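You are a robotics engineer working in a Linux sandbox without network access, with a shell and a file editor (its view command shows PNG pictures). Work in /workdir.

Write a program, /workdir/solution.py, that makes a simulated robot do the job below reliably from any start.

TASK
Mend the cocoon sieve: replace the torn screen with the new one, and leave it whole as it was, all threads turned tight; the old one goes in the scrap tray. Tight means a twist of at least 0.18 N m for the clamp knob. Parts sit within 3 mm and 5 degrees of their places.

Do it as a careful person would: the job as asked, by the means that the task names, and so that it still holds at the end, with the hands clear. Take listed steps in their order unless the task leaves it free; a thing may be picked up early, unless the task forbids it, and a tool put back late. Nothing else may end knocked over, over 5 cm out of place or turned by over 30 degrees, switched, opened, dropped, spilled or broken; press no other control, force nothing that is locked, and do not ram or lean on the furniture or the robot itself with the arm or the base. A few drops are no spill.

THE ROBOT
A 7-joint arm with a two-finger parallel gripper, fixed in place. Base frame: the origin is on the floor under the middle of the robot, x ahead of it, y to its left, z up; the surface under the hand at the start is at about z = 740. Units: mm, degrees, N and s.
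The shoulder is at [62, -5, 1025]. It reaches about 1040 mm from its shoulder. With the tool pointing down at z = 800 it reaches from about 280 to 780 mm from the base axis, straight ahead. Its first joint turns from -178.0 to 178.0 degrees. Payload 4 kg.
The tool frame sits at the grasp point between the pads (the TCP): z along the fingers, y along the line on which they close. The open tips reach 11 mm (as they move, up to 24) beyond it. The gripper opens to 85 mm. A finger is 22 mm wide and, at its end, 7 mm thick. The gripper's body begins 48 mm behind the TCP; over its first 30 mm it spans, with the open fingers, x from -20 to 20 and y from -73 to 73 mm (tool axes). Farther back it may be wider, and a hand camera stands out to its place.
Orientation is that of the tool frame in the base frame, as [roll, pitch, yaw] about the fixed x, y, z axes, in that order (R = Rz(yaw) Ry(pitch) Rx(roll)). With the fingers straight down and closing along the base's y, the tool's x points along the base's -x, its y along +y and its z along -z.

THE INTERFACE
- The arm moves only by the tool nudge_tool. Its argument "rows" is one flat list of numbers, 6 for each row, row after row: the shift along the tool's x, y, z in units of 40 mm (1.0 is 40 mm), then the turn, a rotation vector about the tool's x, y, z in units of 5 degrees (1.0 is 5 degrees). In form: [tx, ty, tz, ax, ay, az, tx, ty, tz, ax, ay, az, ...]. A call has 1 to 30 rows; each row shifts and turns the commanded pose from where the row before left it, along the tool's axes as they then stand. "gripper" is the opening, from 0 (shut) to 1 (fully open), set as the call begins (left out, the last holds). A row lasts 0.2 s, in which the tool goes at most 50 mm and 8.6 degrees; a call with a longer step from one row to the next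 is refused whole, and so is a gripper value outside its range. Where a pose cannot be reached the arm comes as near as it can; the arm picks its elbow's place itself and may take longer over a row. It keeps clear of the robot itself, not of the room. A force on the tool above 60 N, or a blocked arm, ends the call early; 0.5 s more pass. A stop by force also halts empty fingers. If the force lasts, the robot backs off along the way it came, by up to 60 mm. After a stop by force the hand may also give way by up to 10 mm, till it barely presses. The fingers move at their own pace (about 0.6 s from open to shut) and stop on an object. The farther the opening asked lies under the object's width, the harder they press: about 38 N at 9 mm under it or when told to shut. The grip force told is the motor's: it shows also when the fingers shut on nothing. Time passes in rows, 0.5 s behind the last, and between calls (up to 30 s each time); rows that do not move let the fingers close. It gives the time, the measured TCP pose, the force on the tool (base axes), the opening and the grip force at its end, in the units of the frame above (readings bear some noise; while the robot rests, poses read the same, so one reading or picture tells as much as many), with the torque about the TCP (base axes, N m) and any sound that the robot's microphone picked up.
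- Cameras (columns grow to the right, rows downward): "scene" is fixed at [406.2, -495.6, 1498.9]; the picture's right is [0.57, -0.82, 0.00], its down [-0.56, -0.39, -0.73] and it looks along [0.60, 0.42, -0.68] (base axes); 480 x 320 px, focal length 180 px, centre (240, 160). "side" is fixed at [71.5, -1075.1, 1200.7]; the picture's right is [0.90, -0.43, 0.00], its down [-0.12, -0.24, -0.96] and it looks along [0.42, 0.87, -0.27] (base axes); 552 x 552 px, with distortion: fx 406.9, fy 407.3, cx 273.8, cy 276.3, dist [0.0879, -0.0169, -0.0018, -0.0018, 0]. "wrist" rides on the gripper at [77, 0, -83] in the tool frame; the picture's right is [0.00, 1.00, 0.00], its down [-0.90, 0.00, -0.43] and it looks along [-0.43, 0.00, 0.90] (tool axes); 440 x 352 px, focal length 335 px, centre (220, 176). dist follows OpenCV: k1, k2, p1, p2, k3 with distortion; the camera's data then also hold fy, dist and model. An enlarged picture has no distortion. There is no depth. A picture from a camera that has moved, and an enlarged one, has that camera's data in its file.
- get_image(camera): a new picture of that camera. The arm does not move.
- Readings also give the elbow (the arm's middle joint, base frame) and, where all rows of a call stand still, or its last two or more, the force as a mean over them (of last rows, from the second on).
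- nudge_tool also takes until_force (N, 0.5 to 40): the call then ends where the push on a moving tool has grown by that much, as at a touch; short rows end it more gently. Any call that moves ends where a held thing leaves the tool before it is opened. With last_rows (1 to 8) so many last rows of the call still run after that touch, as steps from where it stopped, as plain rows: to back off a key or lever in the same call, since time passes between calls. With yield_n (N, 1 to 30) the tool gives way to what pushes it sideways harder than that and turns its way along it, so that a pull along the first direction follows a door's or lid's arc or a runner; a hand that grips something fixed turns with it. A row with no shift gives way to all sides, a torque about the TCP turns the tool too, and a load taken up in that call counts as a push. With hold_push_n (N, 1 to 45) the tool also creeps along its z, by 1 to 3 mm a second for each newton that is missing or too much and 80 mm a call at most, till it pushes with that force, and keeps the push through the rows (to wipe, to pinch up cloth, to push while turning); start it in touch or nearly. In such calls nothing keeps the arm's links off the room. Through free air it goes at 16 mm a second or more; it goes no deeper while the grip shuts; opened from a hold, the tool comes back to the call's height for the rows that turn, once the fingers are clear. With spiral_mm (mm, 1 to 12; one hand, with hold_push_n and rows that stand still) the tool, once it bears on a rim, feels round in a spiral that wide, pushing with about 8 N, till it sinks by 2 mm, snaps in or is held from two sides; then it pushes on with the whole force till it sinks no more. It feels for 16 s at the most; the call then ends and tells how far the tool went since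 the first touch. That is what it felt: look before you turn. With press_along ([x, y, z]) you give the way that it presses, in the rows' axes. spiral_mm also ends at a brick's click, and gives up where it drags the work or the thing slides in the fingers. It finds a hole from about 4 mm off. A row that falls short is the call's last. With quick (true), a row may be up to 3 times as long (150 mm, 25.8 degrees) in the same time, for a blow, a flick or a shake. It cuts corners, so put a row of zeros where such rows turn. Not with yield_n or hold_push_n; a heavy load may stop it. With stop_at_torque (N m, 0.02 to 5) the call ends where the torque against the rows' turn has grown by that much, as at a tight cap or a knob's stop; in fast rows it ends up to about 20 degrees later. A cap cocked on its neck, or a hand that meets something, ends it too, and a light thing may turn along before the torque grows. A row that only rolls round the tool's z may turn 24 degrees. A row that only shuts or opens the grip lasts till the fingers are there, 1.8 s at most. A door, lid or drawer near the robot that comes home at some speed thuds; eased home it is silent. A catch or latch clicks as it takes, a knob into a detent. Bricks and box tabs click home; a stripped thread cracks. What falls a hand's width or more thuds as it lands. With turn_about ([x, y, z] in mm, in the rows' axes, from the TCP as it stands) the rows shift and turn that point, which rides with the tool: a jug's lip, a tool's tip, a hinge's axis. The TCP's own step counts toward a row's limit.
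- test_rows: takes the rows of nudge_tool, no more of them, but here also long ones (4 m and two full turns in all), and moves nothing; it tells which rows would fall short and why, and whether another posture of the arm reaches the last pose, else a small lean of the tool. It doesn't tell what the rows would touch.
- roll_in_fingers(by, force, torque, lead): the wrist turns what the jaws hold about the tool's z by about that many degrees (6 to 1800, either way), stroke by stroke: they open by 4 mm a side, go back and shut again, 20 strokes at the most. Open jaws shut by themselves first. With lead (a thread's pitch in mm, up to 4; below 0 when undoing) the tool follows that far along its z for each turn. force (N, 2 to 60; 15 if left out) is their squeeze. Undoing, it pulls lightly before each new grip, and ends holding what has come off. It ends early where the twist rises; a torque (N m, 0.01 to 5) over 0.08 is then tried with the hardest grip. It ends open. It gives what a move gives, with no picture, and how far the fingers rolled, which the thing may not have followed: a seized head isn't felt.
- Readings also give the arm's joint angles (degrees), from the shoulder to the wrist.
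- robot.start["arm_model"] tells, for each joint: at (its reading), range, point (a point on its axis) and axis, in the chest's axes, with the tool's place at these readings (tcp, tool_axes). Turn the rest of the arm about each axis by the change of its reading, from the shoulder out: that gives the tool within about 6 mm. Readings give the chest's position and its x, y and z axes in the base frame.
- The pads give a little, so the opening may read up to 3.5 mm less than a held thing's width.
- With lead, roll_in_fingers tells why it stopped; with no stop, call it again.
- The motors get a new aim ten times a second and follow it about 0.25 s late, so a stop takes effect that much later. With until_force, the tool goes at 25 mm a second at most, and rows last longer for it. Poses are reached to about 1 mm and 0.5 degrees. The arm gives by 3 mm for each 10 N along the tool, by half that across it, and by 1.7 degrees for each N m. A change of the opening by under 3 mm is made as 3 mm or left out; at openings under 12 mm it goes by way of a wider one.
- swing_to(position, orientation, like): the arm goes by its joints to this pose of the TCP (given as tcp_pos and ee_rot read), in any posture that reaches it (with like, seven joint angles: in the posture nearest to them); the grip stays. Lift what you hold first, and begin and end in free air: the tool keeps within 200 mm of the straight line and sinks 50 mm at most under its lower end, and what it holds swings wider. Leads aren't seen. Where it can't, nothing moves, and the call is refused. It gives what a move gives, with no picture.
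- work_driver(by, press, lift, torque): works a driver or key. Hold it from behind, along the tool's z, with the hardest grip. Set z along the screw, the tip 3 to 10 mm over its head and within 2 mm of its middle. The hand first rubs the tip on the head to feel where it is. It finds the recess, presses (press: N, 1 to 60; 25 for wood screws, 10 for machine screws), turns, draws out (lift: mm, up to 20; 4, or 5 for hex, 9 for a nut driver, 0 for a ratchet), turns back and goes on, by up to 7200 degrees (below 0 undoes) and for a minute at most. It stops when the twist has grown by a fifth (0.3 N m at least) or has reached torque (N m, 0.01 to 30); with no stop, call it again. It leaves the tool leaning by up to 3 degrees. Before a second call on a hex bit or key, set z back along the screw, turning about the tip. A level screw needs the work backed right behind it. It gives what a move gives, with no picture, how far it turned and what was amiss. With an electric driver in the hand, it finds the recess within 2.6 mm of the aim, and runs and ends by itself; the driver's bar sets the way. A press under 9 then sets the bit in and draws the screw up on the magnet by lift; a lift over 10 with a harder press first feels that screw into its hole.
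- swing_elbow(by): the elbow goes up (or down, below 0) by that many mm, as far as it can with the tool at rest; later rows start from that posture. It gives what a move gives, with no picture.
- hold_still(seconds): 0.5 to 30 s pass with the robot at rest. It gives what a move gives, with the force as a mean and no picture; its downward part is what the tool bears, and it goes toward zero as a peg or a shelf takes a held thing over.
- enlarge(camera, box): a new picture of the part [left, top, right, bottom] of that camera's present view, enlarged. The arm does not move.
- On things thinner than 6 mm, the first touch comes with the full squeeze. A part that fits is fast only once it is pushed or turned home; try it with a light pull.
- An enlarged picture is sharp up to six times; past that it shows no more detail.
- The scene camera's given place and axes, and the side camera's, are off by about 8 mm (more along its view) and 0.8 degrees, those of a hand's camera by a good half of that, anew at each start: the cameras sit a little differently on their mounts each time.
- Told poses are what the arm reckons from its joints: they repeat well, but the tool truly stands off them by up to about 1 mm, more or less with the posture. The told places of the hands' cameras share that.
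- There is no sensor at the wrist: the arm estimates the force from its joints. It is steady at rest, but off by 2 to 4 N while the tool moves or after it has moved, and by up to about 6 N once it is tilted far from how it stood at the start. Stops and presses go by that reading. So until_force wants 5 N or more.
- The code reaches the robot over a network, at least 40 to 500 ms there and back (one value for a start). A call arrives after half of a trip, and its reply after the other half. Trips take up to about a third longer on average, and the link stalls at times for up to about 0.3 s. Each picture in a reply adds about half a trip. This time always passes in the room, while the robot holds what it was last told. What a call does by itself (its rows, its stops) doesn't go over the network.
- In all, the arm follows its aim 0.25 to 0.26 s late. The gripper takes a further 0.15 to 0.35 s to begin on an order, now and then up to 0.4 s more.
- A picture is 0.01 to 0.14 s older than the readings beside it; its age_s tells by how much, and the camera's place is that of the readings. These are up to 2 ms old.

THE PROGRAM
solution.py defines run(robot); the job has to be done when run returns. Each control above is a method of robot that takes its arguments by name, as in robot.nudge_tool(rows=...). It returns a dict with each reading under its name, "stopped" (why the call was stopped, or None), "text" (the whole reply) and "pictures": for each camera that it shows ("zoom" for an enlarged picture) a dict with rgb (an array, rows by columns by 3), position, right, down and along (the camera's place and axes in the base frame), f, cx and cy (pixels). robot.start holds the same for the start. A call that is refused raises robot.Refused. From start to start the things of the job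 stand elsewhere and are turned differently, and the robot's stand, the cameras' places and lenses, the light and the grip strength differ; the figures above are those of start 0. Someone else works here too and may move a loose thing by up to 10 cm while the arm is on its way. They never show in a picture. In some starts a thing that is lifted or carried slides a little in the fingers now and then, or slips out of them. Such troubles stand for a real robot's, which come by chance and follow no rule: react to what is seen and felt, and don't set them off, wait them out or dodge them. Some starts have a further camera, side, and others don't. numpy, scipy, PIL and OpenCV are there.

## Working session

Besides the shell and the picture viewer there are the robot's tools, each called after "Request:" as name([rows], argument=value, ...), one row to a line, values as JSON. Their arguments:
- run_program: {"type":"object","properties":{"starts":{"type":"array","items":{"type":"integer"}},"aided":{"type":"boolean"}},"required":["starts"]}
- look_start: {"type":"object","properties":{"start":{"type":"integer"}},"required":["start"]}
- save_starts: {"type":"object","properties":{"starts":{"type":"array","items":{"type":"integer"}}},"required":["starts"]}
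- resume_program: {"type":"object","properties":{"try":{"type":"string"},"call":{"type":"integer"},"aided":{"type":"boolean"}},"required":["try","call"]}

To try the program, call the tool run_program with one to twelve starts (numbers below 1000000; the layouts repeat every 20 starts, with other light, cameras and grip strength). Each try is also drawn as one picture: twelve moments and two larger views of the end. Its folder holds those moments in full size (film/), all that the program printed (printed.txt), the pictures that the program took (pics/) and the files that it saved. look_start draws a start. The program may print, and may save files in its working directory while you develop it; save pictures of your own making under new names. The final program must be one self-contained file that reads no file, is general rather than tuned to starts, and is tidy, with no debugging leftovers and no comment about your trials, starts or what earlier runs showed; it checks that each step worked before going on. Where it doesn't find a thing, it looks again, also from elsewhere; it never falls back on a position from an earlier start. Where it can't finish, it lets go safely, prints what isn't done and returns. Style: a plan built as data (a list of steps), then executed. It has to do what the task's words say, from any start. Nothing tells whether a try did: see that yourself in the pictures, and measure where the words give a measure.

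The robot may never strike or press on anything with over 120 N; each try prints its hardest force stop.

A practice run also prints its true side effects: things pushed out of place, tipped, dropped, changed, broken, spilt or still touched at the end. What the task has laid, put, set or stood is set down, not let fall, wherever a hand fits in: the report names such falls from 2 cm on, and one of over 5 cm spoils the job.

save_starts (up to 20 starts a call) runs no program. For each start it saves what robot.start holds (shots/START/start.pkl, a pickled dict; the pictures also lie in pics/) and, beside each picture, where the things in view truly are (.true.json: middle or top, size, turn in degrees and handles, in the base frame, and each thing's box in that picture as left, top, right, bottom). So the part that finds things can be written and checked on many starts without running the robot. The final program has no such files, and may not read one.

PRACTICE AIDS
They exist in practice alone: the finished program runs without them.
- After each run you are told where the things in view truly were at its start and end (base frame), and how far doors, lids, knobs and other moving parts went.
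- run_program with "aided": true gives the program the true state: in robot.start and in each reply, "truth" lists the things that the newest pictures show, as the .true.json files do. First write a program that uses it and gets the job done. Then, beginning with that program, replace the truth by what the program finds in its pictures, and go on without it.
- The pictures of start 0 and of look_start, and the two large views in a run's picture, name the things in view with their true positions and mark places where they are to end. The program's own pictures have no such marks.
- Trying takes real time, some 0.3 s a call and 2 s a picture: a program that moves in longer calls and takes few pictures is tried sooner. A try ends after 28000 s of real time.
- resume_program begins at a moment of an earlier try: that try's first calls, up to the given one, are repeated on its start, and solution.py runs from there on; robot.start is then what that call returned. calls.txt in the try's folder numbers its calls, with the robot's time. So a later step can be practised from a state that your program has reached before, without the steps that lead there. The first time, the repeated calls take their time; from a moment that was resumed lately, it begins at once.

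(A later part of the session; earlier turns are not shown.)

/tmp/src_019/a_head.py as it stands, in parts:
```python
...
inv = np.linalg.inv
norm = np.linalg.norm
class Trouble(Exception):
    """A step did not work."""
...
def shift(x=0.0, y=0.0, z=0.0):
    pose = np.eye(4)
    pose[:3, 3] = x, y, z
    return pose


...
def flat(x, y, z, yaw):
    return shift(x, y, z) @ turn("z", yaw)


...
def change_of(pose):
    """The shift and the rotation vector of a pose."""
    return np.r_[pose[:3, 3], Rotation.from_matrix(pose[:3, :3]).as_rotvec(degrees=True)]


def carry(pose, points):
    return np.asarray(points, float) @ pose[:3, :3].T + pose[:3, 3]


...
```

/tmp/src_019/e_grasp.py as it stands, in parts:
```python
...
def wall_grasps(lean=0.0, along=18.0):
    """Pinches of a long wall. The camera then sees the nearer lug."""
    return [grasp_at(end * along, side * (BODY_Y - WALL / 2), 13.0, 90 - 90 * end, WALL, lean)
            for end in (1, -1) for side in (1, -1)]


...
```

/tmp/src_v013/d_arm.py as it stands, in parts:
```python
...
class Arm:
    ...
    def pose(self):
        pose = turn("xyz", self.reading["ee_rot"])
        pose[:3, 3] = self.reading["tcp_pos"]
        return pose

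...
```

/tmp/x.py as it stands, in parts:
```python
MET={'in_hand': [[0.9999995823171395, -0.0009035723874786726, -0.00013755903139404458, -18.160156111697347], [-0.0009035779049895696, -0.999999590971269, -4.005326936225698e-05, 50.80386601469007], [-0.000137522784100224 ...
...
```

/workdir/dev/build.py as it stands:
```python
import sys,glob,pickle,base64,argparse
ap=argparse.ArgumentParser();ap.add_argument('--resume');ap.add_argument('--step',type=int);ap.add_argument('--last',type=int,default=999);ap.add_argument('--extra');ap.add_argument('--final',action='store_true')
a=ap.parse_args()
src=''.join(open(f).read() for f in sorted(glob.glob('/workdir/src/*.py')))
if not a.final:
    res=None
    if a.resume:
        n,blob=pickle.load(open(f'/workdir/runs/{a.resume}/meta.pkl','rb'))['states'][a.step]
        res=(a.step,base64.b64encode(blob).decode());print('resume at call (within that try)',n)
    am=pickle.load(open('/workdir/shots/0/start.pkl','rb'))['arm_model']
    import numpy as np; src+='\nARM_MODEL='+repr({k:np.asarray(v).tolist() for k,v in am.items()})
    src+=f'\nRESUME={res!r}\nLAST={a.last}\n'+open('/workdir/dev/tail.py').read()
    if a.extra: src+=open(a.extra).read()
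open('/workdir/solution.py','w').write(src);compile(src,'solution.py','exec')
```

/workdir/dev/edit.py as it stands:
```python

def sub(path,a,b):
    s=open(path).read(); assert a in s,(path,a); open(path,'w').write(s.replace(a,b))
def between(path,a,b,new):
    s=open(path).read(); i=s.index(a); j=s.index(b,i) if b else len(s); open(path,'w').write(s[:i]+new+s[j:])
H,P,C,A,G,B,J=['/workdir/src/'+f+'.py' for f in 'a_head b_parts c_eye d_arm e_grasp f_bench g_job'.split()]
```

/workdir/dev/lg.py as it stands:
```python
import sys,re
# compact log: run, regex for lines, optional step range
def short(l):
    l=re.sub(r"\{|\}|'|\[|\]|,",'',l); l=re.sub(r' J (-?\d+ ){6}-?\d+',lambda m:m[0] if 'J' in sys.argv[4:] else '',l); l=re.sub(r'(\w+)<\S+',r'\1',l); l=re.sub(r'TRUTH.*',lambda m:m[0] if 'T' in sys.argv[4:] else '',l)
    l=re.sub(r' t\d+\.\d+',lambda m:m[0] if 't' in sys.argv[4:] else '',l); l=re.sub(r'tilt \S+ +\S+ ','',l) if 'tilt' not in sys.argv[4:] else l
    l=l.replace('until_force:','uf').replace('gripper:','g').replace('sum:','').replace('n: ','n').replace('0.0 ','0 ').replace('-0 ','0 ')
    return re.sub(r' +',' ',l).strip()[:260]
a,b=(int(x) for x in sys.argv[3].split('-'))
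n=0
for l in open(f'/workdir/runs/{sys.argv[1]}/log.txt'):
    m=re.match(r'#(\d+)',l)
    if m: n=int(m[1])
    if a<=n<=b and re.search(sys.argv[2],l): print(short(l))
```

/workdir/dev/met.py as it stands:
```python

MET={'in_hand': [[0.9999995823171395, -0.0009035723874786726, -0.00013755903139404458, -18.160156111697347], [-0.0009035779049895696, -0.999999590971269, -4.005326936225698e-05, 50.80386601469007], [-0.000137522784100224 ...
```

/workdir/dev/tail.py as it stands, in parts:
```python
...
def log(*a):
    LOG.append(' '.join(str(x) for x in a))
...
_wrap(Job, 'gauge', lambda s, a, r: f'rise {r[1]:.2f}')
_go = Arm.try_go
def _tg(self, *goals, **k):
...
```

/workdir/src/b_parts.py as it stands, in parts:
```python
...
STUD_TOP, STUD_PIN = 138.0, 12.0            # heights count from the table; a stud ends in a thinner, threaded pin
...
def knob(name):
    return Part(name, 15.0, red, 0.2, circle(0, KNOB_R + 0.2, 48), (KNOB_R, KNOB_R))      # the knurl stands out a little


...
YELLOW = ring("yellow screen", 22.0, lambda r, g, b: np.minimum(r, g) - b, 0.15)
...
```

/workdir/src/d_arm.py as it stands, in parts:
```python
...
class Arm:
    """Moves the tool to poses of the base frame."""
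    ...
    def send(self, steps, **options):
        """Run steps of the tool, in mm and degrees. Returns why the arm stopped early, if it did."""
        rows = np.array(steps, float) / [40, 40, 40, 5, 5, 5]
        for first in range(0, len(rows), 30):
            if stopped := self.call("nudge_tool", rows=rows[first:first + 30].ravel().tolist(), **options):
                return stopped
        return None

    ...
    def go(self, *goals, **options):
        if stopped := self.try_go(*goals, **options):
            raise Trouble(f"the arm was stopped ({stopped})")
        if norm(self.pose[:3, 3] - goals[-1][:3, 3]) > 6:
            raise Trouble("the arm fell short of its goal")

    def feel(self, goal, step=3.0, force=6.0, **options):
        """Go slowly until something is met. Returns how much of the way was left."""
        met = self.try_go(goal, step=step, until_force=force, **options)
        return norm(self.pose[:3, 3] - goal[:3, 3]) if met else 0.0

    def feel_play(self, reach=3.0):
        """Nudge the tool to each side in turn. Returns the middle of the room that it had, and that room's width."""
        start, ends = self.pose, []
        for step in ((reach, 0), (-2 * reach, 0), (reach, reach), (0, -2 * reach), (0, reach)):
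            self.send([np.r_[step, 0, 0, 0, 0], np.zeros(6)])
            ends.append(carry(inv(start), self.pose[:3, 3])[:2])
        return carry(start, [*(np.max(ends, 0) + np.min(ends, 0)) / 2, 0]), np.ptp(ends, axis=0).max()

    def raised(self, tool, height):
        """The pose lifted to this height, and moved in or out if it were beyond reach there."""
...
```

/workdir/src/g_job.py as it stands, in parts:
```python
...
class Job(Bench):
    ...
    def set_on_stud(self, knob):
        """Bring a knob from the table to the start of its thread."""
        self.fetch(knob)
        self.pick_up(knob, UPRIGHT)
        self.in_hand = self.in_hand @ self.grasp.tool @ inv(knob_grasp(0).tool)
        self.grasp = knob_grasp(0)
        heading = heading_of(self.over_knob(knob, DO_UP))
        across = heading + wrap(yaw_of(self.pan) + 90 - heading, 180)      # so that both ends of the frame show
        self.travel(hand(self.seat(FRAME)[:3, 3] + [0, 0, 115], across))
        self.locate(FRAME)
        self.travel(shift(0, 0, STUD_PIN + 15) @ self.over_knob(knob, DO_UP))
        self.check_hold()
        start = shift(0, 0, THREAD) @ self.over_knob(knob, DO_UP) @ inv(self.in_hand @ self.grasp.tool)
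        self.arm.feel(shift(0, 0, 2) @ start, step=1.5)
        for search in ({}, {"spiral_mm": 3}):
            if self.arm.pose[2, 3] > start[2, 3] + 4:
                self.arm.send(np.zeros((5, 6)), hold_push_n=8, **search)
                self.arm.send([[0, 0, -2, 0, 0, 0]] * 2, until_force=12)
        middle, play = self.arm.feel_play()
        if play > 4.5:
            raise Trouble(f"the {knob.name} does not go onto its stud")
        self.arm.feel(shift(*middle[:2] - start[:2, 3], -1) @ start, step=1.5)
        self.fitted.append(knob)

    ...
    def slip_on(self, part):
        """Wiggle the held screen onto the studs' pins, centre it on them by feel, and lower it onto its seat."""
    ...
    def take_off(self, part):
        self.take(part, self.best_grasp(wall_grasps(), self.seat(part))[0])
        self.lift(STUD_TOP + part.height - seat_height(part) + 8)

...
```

```bash
cd /workdir && python3 dev/lg.py 023_start62 "^#|====" 1-62 | grep -v -E "pic|travel" | cut -c1-215 | sed 's/STOP stopped in row/STOP/; s/the force on the tool changed.*//'
```

```text
#3 uf 15 n30 -0.6 -0.6 18.9 -0.1 0.2 -0.4 547.4 -222.0 910.1 179.9 -0.4 15.7 F -0.2 0.8 0.3 M -0.04 0.04 -0.22 w 8.1
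#4 uf 15 n9 0.4 -0.3 6.1 0 0 0 547.4 -221.7 903.2 179.8 -0.3 15.8 F -0.1 -0.2 0.6 M 0.3 0.16 0.12 w 8.1
#5 uf 6.0 n18 -0.7 0.9 43.4 0.2 -0.3 0.2 547.6 -221.4 891.5 179.9 0.2 15.7 F -0.2 0.3 -0.9 M 0.28 -0.1 -0.1 w 8.1 STOP 8: 
#6 n18 0 0 3.0 0 0 0 546.9 -221.8 889.3 179.9 0.2 15.7 F -0.5 0.4 -0.3 M 0.19 -0.23 -0.09 w 8.1
#7 uf 6.0 n12 0 0.9 29.5 0.1 0.2 0.1 547.7 -222.0 863.2 180 -0.4 15.6 F -0.2 -0.1 1.6 M 0.24 0.01 0.02 w 8.1 STOP 12: 
#8 uf 20 n15 0.5 0 -71.8 0 0 0 547.3 -223.1 935.7 180 -0.3 15.7 F -0.6 0.1 -1.5 M 0.03 -0.14 -0.17 w 8.1
X ==== star 1.2 0 0
#11 uf 15 n30 0.2 0.9 17.6 -0.1 0.2 0.1 548.7 -222.4 911.1 -179.8 0.2 15.9 F -1.1 1.8 1.4 M 0.08 0 0.14 w 8.1
#12 uf 15 n8 -0.3 -1.2 6.0 0 0 0 547.8 -222.2 905.2 -179.8 -0.3 15.5 F 0.5 -0.8 1.0 M 0.32 0.25 0 w 8.1
#13 uf 6.0 n18 0.2 0.4 43.4 -0.2 -0.3 -0.1 548.0 -221.4 898.6 179.9 -0.1 15.5 F -0.3 -0.5 0.8 M 0.4 -0.05 0.08 w 8.1 STOP 5: 
#14 n18 0 0 3.0 0 0 0 547.9 -221.7 895.8 -179.8 0 15.6 F -1.5 0.9 0.5 M 0.17 0.05 0.04 w 8.1
#15 uf 6.0 n14 0 0.8 34.0 -0.2 0 0 547.7 -221.8 893.5 179.9 0.3 15.6 F -0.5 0 1.5 M 0.1 0.15 -0.01 w 8.1 STOP 4: 
#16 n18 0 0 3.0 0 0 0 547.7 -221.4 890.3 -179.9 0.1 15.5 F -1.9 1.4 0.1 M 0.26 0.06 0.04 w 8.1
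#17 uf 6.0 n12 0.2 1.1 28.5 -0.1 0.1 -0.1 547.8 -221.9 873.0 -179.9 0 15.5 F -1.2 1.9 0.6 M 0.23 -0.03 0.03 w 8.1 STOP 10: 
#18 n18 0 0 3.0 0 0 0 548.0 -221.9 869.6 -179.8 0.3 15.5 F -2.1 1.1 0.7 M 0.08 0.19 0.07 w 8.1
#19 uf 6.0 n4 0 0.6 7.8 -0.2 0.3 -0.1 547.6 -221.9 862.6 179.9 -0.3 15.6 F -1.0 1.7 1.8 M 0.27 0.12 0.04 w 8.1 STOP 4: 
#20 uf 20 n15 0.4 0.1 -72.4 0 0 0 548.5 -223.6 935.1 179.7 -0.3 15.5 F -0.4 -0.2 -1.7 M 0.18 0.02 -0.2 w 8.1
X ==== star -1.2 0 0.3
#23 uf 15 n30 0 -0.5 20.7 0.1 -0.3 -0.1 546.0 -222.0 910.9 -180 0.1 15.9 F 1.0 0 -0.2 M 0.11 0.03 -0.06 w 8.1
#24 uf 15 n11 -0.1 0.4 6.5 0 0 0 546.4 -222.3 907.0 179.6 0.7 16.0 F 1.5 0.5 4.7 M -0.09 0.11 0.13 w 8.1
#25 uf 6.0 n19 -0.7 0.4 45.6 0.4 0.7 0.1 546.9 -222.6 901.5 179.4 0.8 16.2 F 0.7 -0.2 1.7 M 0.02 -0.02 0 w 8.1 STOP 6: 
#26 n18 0 0 3.0 0 0 0 545.6 -221.1 900.2 179.8 -0.6 16.2 F 0.4 0.7 4.4 M 0.11 -0.36 0 w 8.1
#27 uf 6.0 n16 -0.8 1.9 38.8 0.2 -0.6 0.3 546.3 -221.4 888.1 -179.7 0 16.0 F 2.9 -0.7 -0.4 M 0.12 -0.05 0.14 w 8.1 STOP 6: 
#28 n18 0 0 3.0 0 0 0 546.6 -221.9 886.7 -179.5 0.4 15.9 F 0.3 1.6 -0.4 M 0.32 -0.12 -0.07 w 8.1
#29 uf 6.0 n11 -1.2 1.0 25.3 -0.5 0.4 0 546.1 -222.0 865.5 -179.8 -0.2 15.9 F 0.7 2.1 0.8 M 0.19 -0.25 0 w 8.1 STOP 11: 
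#30 n18 0 0 3.0 0 0 0 546.0 -221.9 864.7 -179.9 -0.7 16.0 F -1.2 3.7 3.9 M 0.36 -0.44 0.02 w 8.1
#31 uf 6.0 n2 -0.8 1.1 3.3 -0.1 -0.7 0.1 546.0 -221.7 864.2 179.9 -0.4 16.0 F -2.0 6.1 7.6 M 0.44 -0.74 -0.01 w 8.1
#32 uf 20 n15 0.5 0.1 -70.8 0 0 0 545.1 -225.0 929.6 -180 0.5 15.6 F 0.5 -0.9 -2.0 M 0.41 0.08 -0.23 w 8.1
X ==== star 0 2.8 0
#35 uf 15 n30 -0.2 -0.4 18.0 0.4 0 0.2 546.0 -219.5 913.5 -179.8 0 15.5 F 0.3 -1.2 -0.5 M 0.26 -0.06 -0.05 w 8.1
#36 uf 15 n9 0.4 -0.2 6.2 0 0 0 546.8 -219.5 907.0 -179.8 0 15.5 F -1.1 -1.0 0.4 M 0.29 -0.19 -0.03 w 8.1
#37 uf 6.0 n18 -0.7 0.4 43.9 -0.2 0.1 0.1 546.8 -219.2 902.3 179.7 0.3 15.4 F -1.2 -0.6 0 M 0.16 -0.06 -0.02 w 8.1 STOP 5: 
#38 n18 0 0 3.0 0 0 0 545.9 -220.2 899.1 -179.9 -0.2 15.8 F -0.8 -4.2 0.6 M 0.45 0.01 0.08 w 8.1
#39 uf 6.0 n15 0.2 -0.1 36.0 -0.1 -0.1 0.4 546.0 -220.5 889.0 179.6 0.4 15.7 F -1.5 -4.1 0.2 M 0.16 -0.12 -0.04 w 8.1 STOP 8: 
#40 n18 0 0 3.0 0 0 0 545.8 -220.5 884.9 -179.9 0.2 15.6 F 0.4 -3.1 -0.5 M 0.08 0.27 0.17 w 8.1
#41 uf 6.0 n9 0.5 -0.3 21.8 -0.1 0.3 0.2 545.8 -221.1 879.4 -179.8 0.2 15.5 F -0.6 -3.7 0.2 M 0.1 0.11 -0.05 w 8.1 STOP 5: 
#42 n18 0 0 3.0 0 0 0 545.9 -221.1 878.3 179.9 0.3 15.4 F -1.3 -2.7 3.1 M -0.12 0.1 0.05 w 8.1
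#43 uf 6.0 n7 0.6 -1.0 15.2 0.1 0.4 0 545.8 -221.0 877.8 179.9 0.2 15.4 F -1.8 -2.5 1.3 M 0.03 0.1 0.17 w 8.1 STOP 4: 
#44 n18 0 0 3.0 0 0 0 546.0 -221.3 875.0 -179.7 -0.3 15.5 F -1.4 -2.7 -0.4 M 0.27 0.2 -0.14 w 8.1
#45 uf 6.0 n5 0.5 -1.2 11.9 -0.3 -0.2 0.1 545.9 -221.2 873.5 -180 0.1 15.5 F -1.0 -3.0 -1.2 M 0.26 0.23 0.14 w 8.1 STOP 3: 
#46 n18 0 0 3.0 0 0 0 546.3 -220.2 870.5 -179.9 0.1 15.2 F 0 -2.6 -0.4 M 0.19 0.22 0.26 w 8.1
#47 uf 20 n13 -0.1 -0.1 -64.5 0 0 0 546.1 -219.0 935.1 -180 0 15.0 F -0.6 -0.9 -1.3 M 0.27 -0.06 -0.11 w 8.1
X ==== star 1.4 1.3 0.3
#50 uf 15 n30 -0.6 -0.3 19.1 -0.2 0.1 0 547.5 -221.4 913.1 -179.8 0 15.8 F -0.1 -1.2 -0.5 M 0.36 -0.05 -0.13 w 8.1
#51 uf 15 n9 0.4 -0.3 6.2 0 0 0 547.5 -221.6 907.2 -179.8 0 15.8 F -0.9 -0.4 0 M 0.27 -0.02 -0.11 w 8.1
#52 uf 6.0 n18 0.1 -0.2 43.4 -0.2 0.1 -0.1 547.4 -221.2 902.3 -179.8 0 15.8 F -1.3 -0.1 0.3 M -0.15 -0.01 -0.11 w 8.1 STOP 4: 
#53 n18 0 0 3.0 0 0 0 547.3 -220.6 899.1 -179.8 -0.1 15.6 F -3.3 -0.1 0.5 M -0.01 -0.04 -0.11 w 8.1
#54 uf 6.0 n15 0 0.8 35.3 -0.2 0 -0.3 546.5 -221.3 879.8 -179.9 -0.3 15.8 F -2.2 -1.2 -0.4 M 0.21 0.04 0.03 w 8.1 STOP 10: 
#55 n18 0 0 3.0 0 0 0 546.6 -221.3 876.6 -179.8 0 15.7 F -4.3 1.0 0.1 M 0.15 0.09 -0.32 w 8.1
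#56 uf 6.0 n6 0.9 0.3 12.8 -0.2 0.1 -0.2 546.6 -221.3 869.3 179.9 0.1 15.8 F -3.3 1.1 0.6 M 0.19 0.13 -0.15 w 8.1 STOP 6: 
#57 n18 0 0 3.0 0 0 0 546.5 -221.1 866.2 179.7 -0.1 15.9 F -4.6 0.5 0.1 M 0.18 0.06 -0.27 w 8.1
#58 uf 6.0 n2 0.9 0.5 2.4 0.3 0 0 546.5 -221.1 866.4 179.9 0 15.8 F -3.3 0.5 0.7 M 0.16 0 -0.14 w 8.1 STOP 2: 
#59 uf 20 n14 0 0.1 -68.6 0 0 0 548.4 -221.7 936.2 -180 -0.6 16.3 F 0 -0.5 -1.3 M 0.14 0.01 -0.16 w 8.1
X ==== star -1.4 1.3 -0.3
#62 uf 15 n30 -1.0 -1.1 19.4 -0.1 0 -0.2 545.6 -221.3 914.5 179.4 -0.5 15.5 F 4.6 -0.2 1.2 M 0.09 -0.18 0.32 w 8.1
```

```bash
cd /workdir && grep -h "check_hold slid" runs/021_start62/log.txt; echo; for s in 62 64 68 73 75 76 79; do echo $s $(grep -h "check_hold slid" runs/019_start$s/log.txt | sed 's/.*\[//' | awk '{printf "%s/%s ", $1,$3}'); done
```

```text
      check_hold slid [-0.26  0.18 -0.3  -0.01 -0.01 -0.03]
      check_hold slid [-0.25  0.18 -0.29 -0.01 -0.02 -0.  ]
      check_hold slid [-0.37  0.33 -0.04 -0.01 -0.03 -0.07]
      check_hold slid [-0.38  0.22  0.18 -0.01 -0.04 -0.1 ]
      check_hold slid [-0.34  0.15  0.05 -0.02 -0.04 -0.04]
      check_hold slid [-0.34  0.03  0.04 -0.02 -0.04  0.01]
      check_hold slid [-0.33  0.13 -0.08 -0.02 -0.04 -0.02]
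      check_hold slid [-0.36  0.11 -0.03 -0.02 -0.04 -0.03]
      check_hold slid [-0.4   0.21  0.04 -0.03 -0.05 -0.11]
      check_hold slid [-0.4   0.12 -0.07 -0.03 -0.06 -0.07]

62 0.05/0.13 -0.06/-0.14 0.34/0.02 0.23/-0.39 -0.16/-0.08 -0.31/-0.56 -0.29/0.16 -0.36/0.01 0.41/-0.25 0.28/-0.65 -0.29/0.03 -0.42/-0.25
64 -0.14/-0.67 -0.16/-0.66 -0.14/-0.22 -0.19/-0.41 -0.1/0.61 -0.35/0.49 -0.02/0.33 -0.06/0.09 0.58/0.03 0.55/-0.1 0.14/0.89 0.03/-0.69
68 -0.27/0.88 -0.36/0.52 0.68/0.38 0.65/0.37 0.06/-0.12 -0.02/-0.49 1.12/0.37 1.08/0.2 0.26/-0.76 0.19/-1.07 0.57/-0.28 0.52/-0.45 -0.11/0.2 -0.19/-0.19 -0.08/-0. 0.35/0.22
73 0.79/0.43 0.75/0.43 0.49/0.57 0.51/0.52 -0.14/-0.31 -0.17/-0.46 0.52/-0.71 0.48/-0.85 0.29/0.25 0.23/0.12 0.83/0.17 0.45/-0.
75 -0.16/0.78 -0.22/0.45 1.59/-0.35 1.54/-0.55 0.91/-1.08 0.89/-1.23 0.67/-0.19 0.61/-0.58 -0.91/0.29 0.34/0.21
76 -0.52/0.63 -0.56/0.32 -0.63/-0.37 -0.69/-0.53 -0.06/-0.09 -0.14/-0.33 -0.83/-0.71 -0.89/-0.96
79 0.26/0.49 0.2/0.24 0.71/-0.4 0.63/-0.43 0.59/-1.17 0.51/-1.28 1.62/-1.6 1.54/-1.77 0.01/-0.2 -0.02/-0.32 0.96/0.4 0.92/-0.76 0.93/-0.87 -0.12/0.85 -0.38/-0.31
```

```bash
cd /workdir && cat > /tmp/e.py <<'E'
exec(open('/workdir/dev/edit.py').read())
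between(A,'    def feel_play(','    def raised(','''    def centre(self, aim, reach=3.5):
        """Nudge the tool to each side of where it was last sent, then set it in the middle of the room that it had.

        Returns that pose and the room's width.
        """
        ends = []
        for step in np.array([(0, 1), (0, -2), (1, 1), (-2, 0)]) * reach:
            count = int(np.ceil(norm(step) / 1.2))
            self.send([np.r_[step / count, 0, 0, 0, 0]] * count)
            ends.append(carry(inv(aim), self.pose[:3, 3])[:2])
        middle = (np.max(ends, 0) + np.min(ends, 0)) / 2
        self.send([np.r_[middle + [reach, 0], 0, 0, 0, 0]])
        return aim @ shift(*middle), np.ptp(ends, axis=0).max()

''')
between(J,'        self.arm.go(shift(0, 0, tips + 3) @ tool, *wiggle','    def take_off(','''        aim = shift(0, 0, tips - 7) @ tool
        self.arm.go(shift(0, 0, tips + 3) @ tool, *wiggle, aim, step=1.6, until_force=15)
        for _ in range(5):
            aim, _ = self.arm.centre(aim)
            self.arm.feel(aim @ shift(0, 0, 12), step=1.5)
            if not self.arm.reading["stopped"] and self.arm.feel(shift(*aim[:2, 3] - tool[:2, 3], -1.5) @ tool, step=4, force=12) < 6:
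                return
            self.arm.send([[0, 0, 1.5, 0, 0, 0]] * 2)
            aim[2, 3] = self.arm.pose[2, 3]
        raise Trouble(f"the {part.name} sticks on the studs")

''')
E
python3 /tmp/e.py && cat > dev/x7.py <<'E'

_fp = Arm.centre
def _fpl(self, aim, *a):
    r = _fp(self, aim, *a); log('X c', change_of(inv(aim) @ r[0])[:2], round(r[1], 1), 'res', change_of(inv(r[0]) @ self.pose)[:2]); return r
Arm.centre = _fpl
def experiment(job, first):
    a = job.arm; part = YELLOW
    m = MET
    job.held, job.in_hand, job.pan = part, np.array(m['in_hand']), np.array(m['pan'])
    job.grasp = wall_grasps()[0]
    pan = job.pan
    for dx, dy, dr in 2 * [(0, 0, 0), (1.2, 0, 0), (-1.2, 0, 0.3), (0, 2.8, 0), (1.4, 1.3, 0.3), (-1.4, 1.3, -0.3), (0, 1, 0.5), (0, 1, -0.5)]:
        job.pan = pan @ flat(dx, dy, 0, dr); log('X ====', dx, dy, dr)
        try: job.slip_on(part); log('X seated')
        except Trouble as t: log('X trouble', t)
        log('X lift', a.feel(a.raised(a.pose, 935), step=5, force=20))
E
cat dev/met.py dev/x7.py > /tmp/x.py; python3 dev/build.py --extra /tmp/x.py --resume 019_start62 --step 13
```

```text
resume at call (within that try) 193
```

Request:
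resume_program(try="019_start62", call=204, aided=true)

```text
start 62: the program ran to its end; ended at 1282 s after 219 calls; force stops 0; side effects: sv coarse is still touched; picture: runs/024_start62/film.png
truly, at the start (base frame, mm): sieve pan middle [543.0, -275.0, 809.0], turned -164.0 degrees; new screen middle [745.0, -567.0, 751.0], turned -98.0 degrees; green screen middle [543.0, -275.0, 817.0], turned -164.0 degrees; yellow screen middle [543.0, -275.0, 839.0], turned -164.0 degrees; clamp frame middle [543.0, -275.0, 858.0], turned -164.0 degrees; clamp knob middle [632.0, -249.0, 873.0], turned -164.0 degrees; clamp knob middle [453.0, -300.0, 873.0], turned -164.0 degrees; torn screen middle [543.0, -275.0, 795.0], turned -164.0 degrees; scrap tray top [653.0, 71.0, 744.0], turned -108.0 degrees; scrap tray middle [653.0, 71.0, 757.0], turned -108.0 degrees
truly, at the end (base frame, mm): sieve pan middle [542.0, -274.0, 809.0], turned -163.0 degrees; new screen middle [542.0, -275.0, 795.0], turned -163.0 degrees; green screen middle [542.0, -275.0, 817.0], turned -163.0 degrees; yellow screen middle [543.0, -276.0, 913.0], turned -165.0 degrees; clamp frame middle [414.0, -143.0, 748.0], turned -164.0 degrees; clamp knob middle [438.0, -444.0, 747.0], turned 98.0 degrees; torn screen middle [654.0, 69.0, 755.0], turned -107.0 degrees; scrap tray top [653.0, 71.0, 744.0], turned -108.0 degrees; scrap tray middle [653.0, 71.0, 757.0], turned -108.0 degrees; aerator leaflet middle [939.0, -15.0, 873.0], turned -90.0 degrees
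```

```bash
cd /workdir && grep -E "^X|TROUBLE|slid" runs/024_start62/log.txt | grep -v "lift 0.0" | sed -E 's/check_hold slid \[ *(\S+) +(\S+) +(\S+).*/z\3/' | cut -c1-250 | tr '\n' ' ' | sed 's/X ====/\n/g; s/  */ /g'
```

```text
 0 0 0 z-0.31 X c [ 0.11 -1.72] 3.2 res [ 0.1 -0.65] X seated 
 1.2 0 0 z-0.39 X c [-0.64 -1.17] 2.9 res [-0.25 -0.12] X c [-0.44 -0.66] 2.2 res [ 0.05 -0.43] X seated 
 -1.2 0 0.3 z-0.42 X c [ 1.29 -1.34] 3.3 res [-0.51 -0.01] X seated 
 0 2.8 0 z-0.62 X c [-0.04 0.71] 3.1 res [-0.03 -0.8 ] X seated 
 1.4 1.3 0.3 z-1.04 X c [-0.83 -0.34] 2.8 res [-0.73 -0.19] X seated 
 -1.4 1.3 -0.3 z-1.26 X c [ 1.64 -0.47] 2.6 res [-0.46 -0.23] X seated 
 0 1 0.5 z-0.97 X c [ 0.34 -0.35] 2.8 res [ 0.09 -0.67] X seated 
 0 1 -0.5 z-0.96 X c [ 0.13 -0.62] 2.6 res [-0.69 -0.09] X seated 
 0 0 0 z-1.11 X c [ 0.4 -1.71] 2.6 res [ 0.88 -0.8 ] X seated 
 1.2 0 0 z-1.12 X c [-0.15 -0.96] 3.3 res [0.38 0.35] X seated 
 -1.2 0 0.3 z-1.21 X c [ 1.52 -0.94] 3.2 res [-0.91 -0.32] X seated 
 0 2.8 0 z-1.24 X c [0.49 0.82] 2.8 res [-0.03 -0.93] X seated 
 1.4 1.3 0.3 z-1.29 X c [-0.72 -0.45] 2.9 res [-0.15 -0.49] X seated 
 -1.4 1.3 -0.3 z-1.52 X c [ 1.41 -0.58] 3.1 res [-0.5 -0.17] X seated 
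 0 1 0.5 z-1.47 X c [ 0.64 -0.13] 3.3 res [-0.62 0.13] X c [ 0.29 -0.49] 0.7 res [-0.31 -0.35] X c [-0.31 -0.05] 0.5 res [-0.19 -0.04] X c [-0.39 -0.05] 0.6 res [-0.25 -0.23] X c [-0.04 -0.12] 0.4 res [-0.21 -0.1 ] !!!! TROUBLE the yellow screen sticks on the studs X trouble the yellow screen sticks on the studs 
 0 1 -0.5 !!!! TROUBLE the yellow screen has slid in the fingers X trouble the yellow screen has slid in the fingers 
```

```bash
cd /workdir && python3 dev/lg.py 024_start62 "^#|====" 176-217 | grep -v -E "pic|travel" | cut -c1-215 | sed 's/STOP stopped in row/STOP/; s/the force on the tool changed.*//'
```

```text
#178 slip_on uf 15 n30 -1.0 -1.0 19.4 -0.1 -0.4 0.1 545.4 -221.4 911.3 -179.8 0.1 16.3 F 2.3 -1.5 -1.8 M 0.09 0.04 -0.13 w 8.1
#179 slip_on uf 15 n9 1.0 0.9 5.3 0 0 0 546.5 -222.6 907.2 179.9 0.8 16.2 F -0.7 -0.9 2.8 M -0.05 0.43 -0.05 w 8.1
#180 slip_on n3 0 3.5 0 0 0 0 546.9 -223.3 907.0 -179.9 0.9 16.5 F -2.4 2.8 4.3 M -0.08 0.43 0.1 w 8.1
#181 slip_on n6 0 -7.0 0 0 0 0 545.8 -220.2 905.1 179.9 0.2 15.7 F 2.0 -3.7 -1.5 M 0.19 0.12 -0.09 w 8.1
#182 slip_on n5 3.5 3.5 0 0 0 0 547.9 -220.1 905.9 -179.9 0.5 16.0 F -4.5 -1.1 0.7 M 0.16 0.13 -0.01 w 8.1
#183 slip_on n6 -7.0 0 0 0 0 0 545.3 -221.3 905.8 -180 -0.1 16.4 F 4.7 0.4 -1.2 M 0.25 -0.07 0.09 w 8.1
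#184 slip_on n1 4.1 -0.1 0 0 0 0 546.3 -221.9 905.3 -179.9 0.4 16.0 F -0.8 0.5 -0.4 M 0.18 -0.04 -0.12 w 8.1
#185 slip_on uf 6.0 n8 0.7 -0.1 11.8 -0.1 0.4 -0.2 547.2 -221.1 894.6 180 0 16.4 F 0.1 -0.2 2.2 M 0.04 0.16 -0.01 w 8.1
#186 slip_on uf 12 n9 -0.5 0.4 33.6 0 0 0.2 547.1 -221.0 884.0 179.4 -0.1 16.2 F -1.2 -0.5 2.1 M 0.23 0.06 -0.05 w 8.4 STOP 6: 
#187 slip_on n2 0 0 3.0 0 0 0 547.1 -220.8 883.1 179.3 0.1 16.2 F -1.6 0.3 6.4 M 0 0.14 -0.23 w 8.4
#188 slip_on n3 0 3.5 0 0 0 0 547.4 -221.3 882.7 179.7 0.2 16.1 F -4.0 5.0 7.1 M 0.09 0.21 -0.36 w 8.4
#189 slip_on n6 0 -7.0 0 0 0 0 547.1 -220.8 882.0 179.1 0 16.3 F 1.7 -3.8 3.4 M -0.02 0.13 -0.17 w 8.4
#190 slip_on n5 3.5 3.5 0 0 0 0 547.2 -221.0 881.8 179.5 0 16.2 F -5.7 -0.7 5.4 M 0.09 0.09 -0.17 w 8.4
#191 slip_on n6 -7.0 0 0 0 0 0 546.6 -220.8 881.8 179.6 -0.3 16.4 F 6.6 0.6 1.7 M 0.12 0.27 -0.22 w 8.4
#192 slip_on n1 3.8 -0.5 0 0 0 0 546.6 -220.8 881.7 179.6 -0.3 16.4 F 0.5 -0.4 2.8 M 0.2 0.01 -0.11 w 8.1
#193 slip_on uf 6.0 n8 0.3 0.3 10.6 0.4 -0.3 0.2 546.6 -220.9 881.1 179.5 -0.3 16.2 F 1.3 -0.9 1.2 M 0.13 0.17 -0.02 w 8.1 STOP 4: 
#194 slip_on n2 0 0 3.0 0 0 0 546.7 -221.0 881.2 179.6 -0.4 16.2 F -1.1 -0.3 4.7 M 0.04 0.03 0.02 w 8.1
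#195 slip_on n3 0 3.5 0 0 0 0 546.8 -221.3 881.0 179.8 -0.4 16.1 F -3.7 3.5 6.2 M 0.1 0.04 -0.13 w 8.1
#196 slip_on n6 0 -7.0 0 0 0 0 546.5 -220.9 880.4 179.3 -0.5 16.1 F 0.9 -5.5 2.8 M 0.05 -0.04 0.05 w 8.1
#197 slip_on n5 3.5 3.5 0 0 0 0 546.8 -221.0 880.4 179.8 -0.4 15.9 F -7.5 -1.0 5.4 M 0.16 -0.18 -0.02 w 8.1
#198 slip_on n6 -7.0 0 0 0 0 0 546.6 -221.0 880 179.7 -0.6 16.0 F 5.4 0.2 1.5 M 0.11 0.03 -0.08 w 8.1
#199 slip_on n1 3.2 -0.1 0 0 0 0 546.5 -221.1 879.9 179.8 -0.6 16.1 F -0.1 -0.3 3.3 M 0.14 -0.12 -0.01 w 8.1
#200 slip_on uf 6.0 n8 0.1 0 10.7 0.2 -0.6 -0.1 546.7 -221.4 879.4 180 -0.5 16.2 F 0.6 -0.4 2.2 M 0.17 -0.06 -0.16 w 8.1 STOP 5: 
#201 slip_on n2 0 0 3.0 0 0 0 546.5 -221.2 878.9 179.6 -0.5 16.3 F -0.4 -1.1 5.8 M 0.02 -0.05 -0.1 w 8.1
#202 slip_on n3 0 3.5 0 0 0 0 546.6 -221.4 878.9 180 -0.6 16.2 F -2.0 3.9 6.6 M 0.14 -0.08 -0.21 w 8.1
#203 slip_on n6 0 -7.0 0 0 0 0 546.5 -221.1 878.0 179.5 -0.6 16.3 F 2.2 -5.1 3.2 M 0.05 -0.06 -0.03 w 8.1
#204 slip_on n5 3.5 3.5 0 0 0 0 546.5 -221.2 878.1 179.8 -0.6 16.2 F -6.2 -0.7 6.0 M 0.14 -0.24 -0.11 w 8.1
#205 slip_on n6 -7.0 0 0 0 0 0 546.0 -220.9 877.8 179.7 -0.8 16.4 F 5.7 -0.2 1.5 M 0.19 -0.46 -0.1 w 8.1
#206 slip_on n1 3.1 0 0 0 0 0 546.0 -221.0 877.8 179.8 -0.8 16.4 F 0.3 0.2 4.4 M 0.08 -0.24 -0.07 w 8.1
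#207 slip_on uf 6.0 n8 0.2 0.2 10.9 0.2 -0.8 0.2 546.2 -221.0 877.7 180 -0.5 16.3 F -0.2 -0.4 2.3 M 0.12 -0.21 -0.08 w 8.1 STOP 4: 
#208 slip_on n2 0 0 3.0 0 0 0 546.2 -221.0 877.7 -180 -0.4 16.2 F -0.7 0.7 5.4 M 0.03 -0.36 -0.05 w 8.1
#209 slip_on n3 0 3.5 0 0 0 0 546.4 -221.2 877.5 -179.7 -0.3 16.2 F -3.3 4.6 6.2 M 0.09 -0.33 -0.12 w 8.1
#210 slip_on n6 0 -7.0 0 0 0 0 546.3 -221.0 877.0 179.8 -0.3 16.2 F 3.4 -4.8 2.7 M -0.03 -0.27 0.04 w 8.1
#211 slip_on n5 3.5 3.5 0 0 0 0 546.4 -221.0 877.0 -179.9 -0.2 16.1 F -5.6 0.2 6.3 M 0.05 -0.35 -0.04 w 8.1
#212 slip_on n6 -7.0 0 0 0 0 0 546.0 -220.9 876.5 179.9 -0.3 16.3 F 7.3 0.1 1.3 M 0.03 -0.17 0.01 w 8.1
#213 slip_on n1 3.5 -0.1 0 0 0 0 546.0 -221.0 876.6 -179.9 -0.3 16.3 F -0.1 0.3 3.8 M 0.06 -0.32 0.03 w 8.1
#214 slip_on uf 6.0 n8 0.2 0.1 10.9 -0.1 -0.3 0.1 546.2 -220.9 876.2 -179.9 -0.1 16.2 F 0.4 -0.6 0.7 M 0.26 -0.24 -0.04 w 8.1 STOP 5: 
#215 slip_on n2 0 0 3.0 0 0 0 546.1 -220.8 875.7 179.7 -0.1 16.3 F 0.7 0.4 4.7 M 0.06 -0.24 -0.05 w 8.1
#216 uf 20 n12 0.1 0.3 -59.3 0 0 0 545.9 -221.2 932.4 -179.7 0.5 16.4 F -0.1 -0.9 -1.8 M 0.32 -0.02 -0.07 w 8.1
X ==== 0 1 -0.5
```

```bash
cd /workdir && cat > /tmp/e.py <<'E'
exec(open('/workdir/dev/edit.py').read())
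between(J,'        for _ in range(5):\n            aim, _','    def take_off(','''        for _ in range(5):
            aim, _ = self.arm.centre(aim, 3.5)
            tool[:2, 3] = aim[:2, 3]
            if not self.arm.feel(shift(0, 0, -STUD_PIN) @ aim, step=1.5):
                if self.arm.feel(shift(0, 0, -1.5) @ tool, step=4, force=12) < 5:
                    return
            self.arm.go(aim, step=4, until_force=30)
        raise Trouble(f"the {part.name} sticks on the studs")

''')
sub(A,'def centre(self, aim, reach=3.5):','def centre(self, aim, reach):')
between(J,'        middle, play = self.arm.feel_play()','        self.fitted.append(knob)','''        aim, play = self.arm.centre(self.arm.pose, 2.5)
        if play > 3.5:
            raise Trouble(f"the {knob.name} does not go onto its stud")
        start[:2, 3] = aim[:2, 3]
        self.arm.feel(shift(0, 0, -1) @ start, step=1.5)
''')
sub('/workdir/dev/tail.py',"_go = Arm.try_go","""_fp = Arm.centre
def _fpl(self, aim, *a):
    r = _fp(self, aim, *a); log('      centre', change_of(inv(aim) @ r[0])[:2], 'play', round(r[1], 1), 'res', change_of(inv(r[0]) @ self.pose)[:2]); return r
Arm.centre = _fpl
_go = Arm.try_go""")
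E
python3 /tmp/e.py; python3 dev/build.py; sed -n '/def set_on_stud/,/def take_off/p' src/g_job.py
```

```text
    def set_on_stud(self, knob):
        """Bring a knob from the table to the start of its thread."""
        self.fetch(knob)
        self.pick_up(knob, UPRIGHT)
        self.in_hand = self.in_hand @ self.grasp.tool @ inv(knob_grasp(0).tool)
        self.grasp = knob_grasp(0)
        heading = heading_of(self.over_knob(knob, DO_UP))
        across = heading + wrap(yaw_of(self.pan) + 90 - heading, 180)      # so that both ends of the frame show
        self.travel(hand(self.seat(FRAME)[:3, 3] + [0, 0, 115], across))
        self.locate(FRAME)
        self.travel(shift(0, 0, STUD_PIN + 15) @ self.over_knob(knob, DO_UP))
        self.check_hold()
        start = shift(0, 0, THREAD) @ self.over_knob(knob, DO_UP) @ inv(self.in_hand @ self.grasp.tool)
        self.arm.feel(shift(0, 0, 2) @ start, step=1.5)
        for search in ({}, {"spiral_mm": 3}):
            if self.arm.pose[2, 3] > start[2, 3] + 4:
                self.arm.send(np.zeros((5, 6)), hold_push_n=8, **search)
                self.arm.send([[0, 0, -2, 0, 0, 0]] * 2, until_force=12)
        aim, play = self.arm.centre(self.arm.pose, 2.5)
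        if play > 3.5:
            raise Trouble(f"the {knob.name} does not go onto its stud")
        start[:2, 3] = aim[:2, 3]
        self.arm.feel(shift(0, 0, -1) @ start, step=1.5)
        self.fitted.append(knob)

    def screw_on(self, knob):
        """Run a knob down its stud till it is tight."""
        self.draw_in()
        self.grasp = knob_grasp(0)
        if knob in self.fitted:
            self.close_on(self.gauge(knob, DO_UP)[0], self.grasp, knob)
        else:
            self.set_on_stud(knob)
        self.held, self.in_hand = knob, inv(self.grasp.tool)
        self.wind(knob, 1, force=20, torque=TIGHT)
        if self.arm.opening < KNOB_R:
            raise Trouble(f"the {knob.name} has left the fingers")
        self.let_go()
        if self.gauge(knob, DO_UP)[1] > 1.5:
            raise Trouble(f"the {knob.name} is not home")

    # ---- screens

    def slip_on(self, part):
        """Wiggle the held screen onto the studs' pins, centre it on them by feel, and lower it onto its seat."""
        tips = STUD_TOP + part.height - seat_height(part)
        self.travel(shift(0, 0, tips + 18) @ self.seat(part) @ inv(self.in_hand))
        self.check_hold()
        tool = self.seat(part) @ inv(self.in_hand)
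        wiggle = [shift(*carry(turn("z", 137.5 * index), [1.3, 0, tips + height])) @ tool
                  for index, height in enumerate(np.arange(1.5, -3, -0.35))]
        aim = shift(0, 0, tips - 7) @ tool
        self.arm.go(shift(0, 0, tips + 3) @ tool, *wiggle, aim, step=1.6, until_force=15)
        for _ in range(5):
            aim, _ = self.arm.centre(aim, 3.5)
            tool[:2, 3] = aim[:2, 3]
            if not self.arm.feel(shift(0, 0, -STUD_PIN) @ aim, step=1.5):
                if self.arm.feel(shift(0, 0, -1.5) @ tool, step=4, force=12) < 5:
                    return
            self.arm.go(aim, step=4, until_force=30)
        raise Trouble(f"the {part.name} sticks on the studs")

    def take_off(self, part):
```

Request:
run_program(starts=[79,76,71,62,68,80], aided=true)

```text
start 79: the program ran to its end; ended at 1467 s after 346 calls; force stops 0; side effects: none; picture: runs/025_start79/film.png
truly, at the start (base frame, mm): sieve pan middle [442.0, -45.0, 809.0], turned -134.0 degrees; new screen middle [791.0, -476.0, 751.0], turned -94.0 degrees; green screen middle [442.0, -45.0, 817.0], turned -134.0 degrees; yellow screen middle [442.0, -45.0, 839.0], turned -134.0 degrees; clamp frame middle [442.0, -45.0, 858.0], turned -134.0 degrees; clamp knob middle [506.0, 22.0, 873.0], turned -134.0 degrees; clamp knob middle [378.0, -113.0, 873.0], turned -134.0 degrees; torn screen middle [442.0, -45.0, 795.0], turned -134.0 degrees; scrap tray top [718.0, 50.0, 744.0], turned -98.0 degrees
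truly, at the end (base frame, mm): sieve pan middle [444.0, -46.0, 809.0], turned -135.0 degrees; new screen middle [443.0, -47.0, 795.0], turned -135.0 degrees; green screen middle [443.0, -45.0, 817.0], turned -135.0 degrees; yellow screen middle [444.0, -46.0, 839.0], turned -135.0 degrees; clamp frame middle [442.0, -46.0, 858.0], turned -134.0 degrees; clamp knob middle [509.0, 20.0, 873.0], turned -133.0 degrees; clamp knob middle [378.0, -112.0, 873.0], turned 173.0 degrees; torn screen middle [718.0, 48.0, 755.0], turned -98.0 degrees; scrap tray top [718.0, 50.0, 744.0], turned -98.0 degrees
Trouble: the green screen does not lift.
DONE

start 76: the program ran to its end; ended at 1456 s after 378 calls; force stops 0; side effects: none; picture: runs/025_start76/film.png
truly, at the start (base frame, mm): sieve pan middle [664.0, -136.0, 809.0], turned 166.0 degrees; new screen middle [757.0, -390.0, 751.0], turned -83.0 degrees; green screen middle [664.0, -136.0, 817.0], turned 166.0 degrees; yellow screen middle [664.0, -136.0, 839.0], turned 166.0 degrees; clamp frame middle [664.0, -136.0, 858.0], turned 166.0 degrees; clamp knob middle [754.0, -158.0, 873.0], turned 166.0 degrees; clamp knob middle [574.0, -114.0, 873.0], turned 166.0 degrees; torn screen middle [664.0, -136.0, 795.0], turned 166.0 degrees; scrap tray top [712.0, 170.0, 744.0], turned -103.0 degrees
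truly, at the end (base frame, mm): sieve pan middle [664.0, -135.0, 809.0], turned 167.0 degrees; new screen middle [663.0, -135.0, 795.0], turned 167.0 degrees; green screen middle [665.0, -136.0, 817.0], turned 167.0 degrees; yellow screen middle [665.0, -135.0, 839.0], turned 166.0 degrees; clamp frame middle [663.0, -135.0, 858.0], turned 167.0 degrees; clamp knob middle [755.0, -157.0, 873.0], turned -103.0 degrees; clamp knob middle [574.0, -114.0, 873.0], turned -90.0 degrees; torn screen middle [712.0, 170.0, 755.0], turned -103.0 degrees; scrap tray top [712.0, 170.0, 744.0], turned -103.0 degrees
Trouble: the arm fell short of its goal.
Trouble: the arm fell short of its goal.
DONE

start 71: the program ran to its end; ended at 1531 s after 421 calls; force stops 0; side effects: none; picture: runs/025_start71/film.png
truly, at the start (base frame, mm): sieve pan middle [690.0, -298.0, 809.0], turned 177.0 degrees; new screen middle [846.0, -588.0, 751.0], turned -98.0 degrees; green screen middle [690.0, -298.0, 817.0], turned 177.0 degrees; yellow screen middle [690.0, -298.0, 839.0], turned 177.0 degrees; clamp frame middle [690.0, -298.0, 858.0], turned 177.0 degrees; clamp knob middle [783.0, -303.0, 873.0], turned 177.0 degrees; clamp knob middle [597.0, -292.0, 873.0], turned 177.0 degrees; torn screen middle [690.0, -298.0, 795.0], turned 177.0 degrees; scrap tray top [740.0, -1.0, 744.0], turned -111.0 degrees
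truly, at the end (base frame, mm): sieve pan middle [691.0, -295.0, 809.0], turned 176.0 degrees; new screen middle [690.0, -295.0, 795.0], turned 176.0 degrees; green screen middle [690.0, -295.0, 817.0], turned 176.0 degrees; yellow screen middle [691.0, -295.0, 839.0], turned 175.0 degrees; clamp frame middle [690.0, -295.0, 858.0], turned 176.0 degrees; clamp knob middle [783.0, -302.0, 873.0], turned -173.0 degrees; clamp knob middle [598.0, -288.0, 873.0], turned -106.0 degrees; torn screen middle [740.0, -1.0, 755.0], turned -110.0 degrees; scrap tray top [740.0, -1.0, 744.0], turned -111.0 degrees; scrap tray middle [740.0, -1.0, 757.0], turned -111.0 degrees
Trouble: the arm fell short of its goal.
DONE

start 62: the program ran to its end; ended at 1564 s after 423 calls; force stops 0; side effects: none; picture: runs/025_start62/film.png
truly, at the start (base frame, mm): sieve pan middle [543.0, -275.0, 809.0], turned -164.0 degrees; new screen middle [745.0, -567.0, 751.0], turned -98.0 degrees; green screen middle [543.0, -275.0, 817.0], turned -164.0 degrees; yellow screen middle [543.0, -275.0, 839.0], turned -164.0 degrees; clamp frame middle [543.0, -275.0, 858.0], turned -164.0 degrees; clamp knob middle [632.0, -249.0, 873.0], turned -164.0 degrees; clamp knob middle [453.0, -300.0, 873.0], turned -164.0 degrees; torn screen middle [543.0, -275.0, 795.0], turned -164.0 degrees; scrap tray top [653.0, 71.0, 744.0], turned -108.0 degrees; scrap tray middle [653.0, 71.0, 757.0], turned -108.0 degrees
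truly, at the end (base frame, mm): sieve pan middle [546.0, -272.0, 809.0], turned -164.0 degrees; new screen middle [545.0, -273.0, 795.0], turned -164.0 degrees; green screen middle [546.0, -272.0, 817.0], turned -164.0 degrees; yellow screen middle [546.0, -271.0, 839.0], turned -164.0 degrees; clamp frame middle [545.0, -272.0, 858.0], turned -164.0 degrees; clamp knob middle [635.0, -246.0, 873.0], turned -22.0 degrees; clamp knob middle [456.0, -298.0, 873.0], turned -86.0 degrees; torn screen middle [654.0, 69.0, 755.0], turned -107.0 degrees; scrap tray top [653.0, 71.0, 744.0], turned -108.0 degrees; scrap tray middle [653.0, 71.0, 757.0], turned -108.0 degrees
Trouble: the arm fell short of its goal.
Trouble: the arm fell short of its goal.
Trouble: the arm fell short of its goal.
Trouble: the arm fell short of its goal.
FAILED Trouble('gave up at step 17')

start 68: the program ran to its end; ended at 1377 s after 322 calls; force stops 0; side effects: none; picture: runs/025_start68/film.png
truly, at the start (base frame, mm): sieve pan middle [495.0, -49.0, 809.0], turned 167.0 degrees; new screen middle [741.0, -483.0, 751.0], turned -90.0 degrees; green screen middle [495.0, -49.0, 817.0], turned 167.0 degrees; yellow screen middle [495.0, -49.0, 839.0], turned 167.0 degrees; clamp frame middle [495.0, -49.0, 858.0], turned 167.0 degrees; clamp knob middle [586.0, -70.0, 873.0], turned 167.0 degrees; clamp knob middle [404.0, -28.0, 873.0], turned 167.0 degrees; torn screen middle [495.0, -49.0, 795.0], turned 167.0 degrees; scrap tray top [745.0, -84.0, 744.0], turned -102.0 degrees
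truly, at the end (base frame, mm): sieve pan middle [494.0, -49.0, 809.0], turned 167.0 degrees; new screen middle [494.0, -49.0, 795.0], turned 167.0 degrees; green screen middle [495.0, -49.0, 817.0], turned 167.0 degrees; yellow screen middle [495.0, -49.0, 839.0], turned 167.0 degrees; clamp frame middle [494.0, -49.0, 858.0], turned 167.0 degrees; clamp knob middle [585.0, -70.0, 873.0], turned 172.0 degrees; clamp knob middle [404.0, -28.0, 873.0], turned -32.0 degrees; torn screen middle [744.0, -86.0, 755.0], turned -102.0 degrees; scrap tray top [745.0, -84.0, 744.0], turned -102.0 degrees; scrap tray middle [745.0, -84.0, 757.0], turned -102.0 degrees
DONE

start 80: the program ran to its end; ended at 1659 s after 443 calls; force stops 0; side effects: none; picture: runs/025_start80/film.png
truly, at the start (base frame, mm): sieve pan middle [373.0, 46.0, 809.0], turned -151.0 degrees; new screen middle [642.0, -361.0, 751.0], turned -86.0 degrees; green screen middle [373.0, 46.0, 817.0], turned -151.0 degrees; yellow screen middle [373.0, 46.0, 839.0], turned -151.0 degrees; clamp frame middle [373.0, 46.0, 858.0], turned -151.0 degrees; clamp knob middle [454.0, 92.0, 873.0], turned -151.0 degrees; clamp knob middle [292.0, 1.0, 873.0], turned -151.0 degrees; torn screen middle [373.0, 46.0, 795.0], turned -151.0 degrees; scrap tray top [626.0, 6.0, 744.0], turned -99.0 degrees; scrap tray middle [626.0, 6.0, 757.0], turned -99.0 degrees
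truly, at the end (base frame, mm): sieve pan middle [375.0, 47.0, 809.0], turned -151.0 degrees; new screen middle [374.0, 48.0, 795.0], turned -151.0 degrees; green screen middle [376.0, 48.0, 817.0], turned -151.0 degrees; yellow screen middle [376.0, 48.0, 839.0], turned -151.0 degrees; clamp frame middle [374.0, 47.0, 858.0], turned -150.0 degrees; clamp knob middle [456.0, 93.0, 873.0], turned -51.0 degrees; clamp knob middle [294.0, 2.0, 873.0], turned 124.0 degrees; torn screen middle [627.0, 6.0, 755.0], turned -99.0 degrees; scrap tray top [626.0, 6.0, 744.0], turned -99.0 degrees; scrap tray middle [626.0, 6.0, 757.0], turned -99.0 degrees
Trouble: the clamp frame sticks on the studs.
Trouble: the second clamp knob has slid in the fingers.
DONE
```

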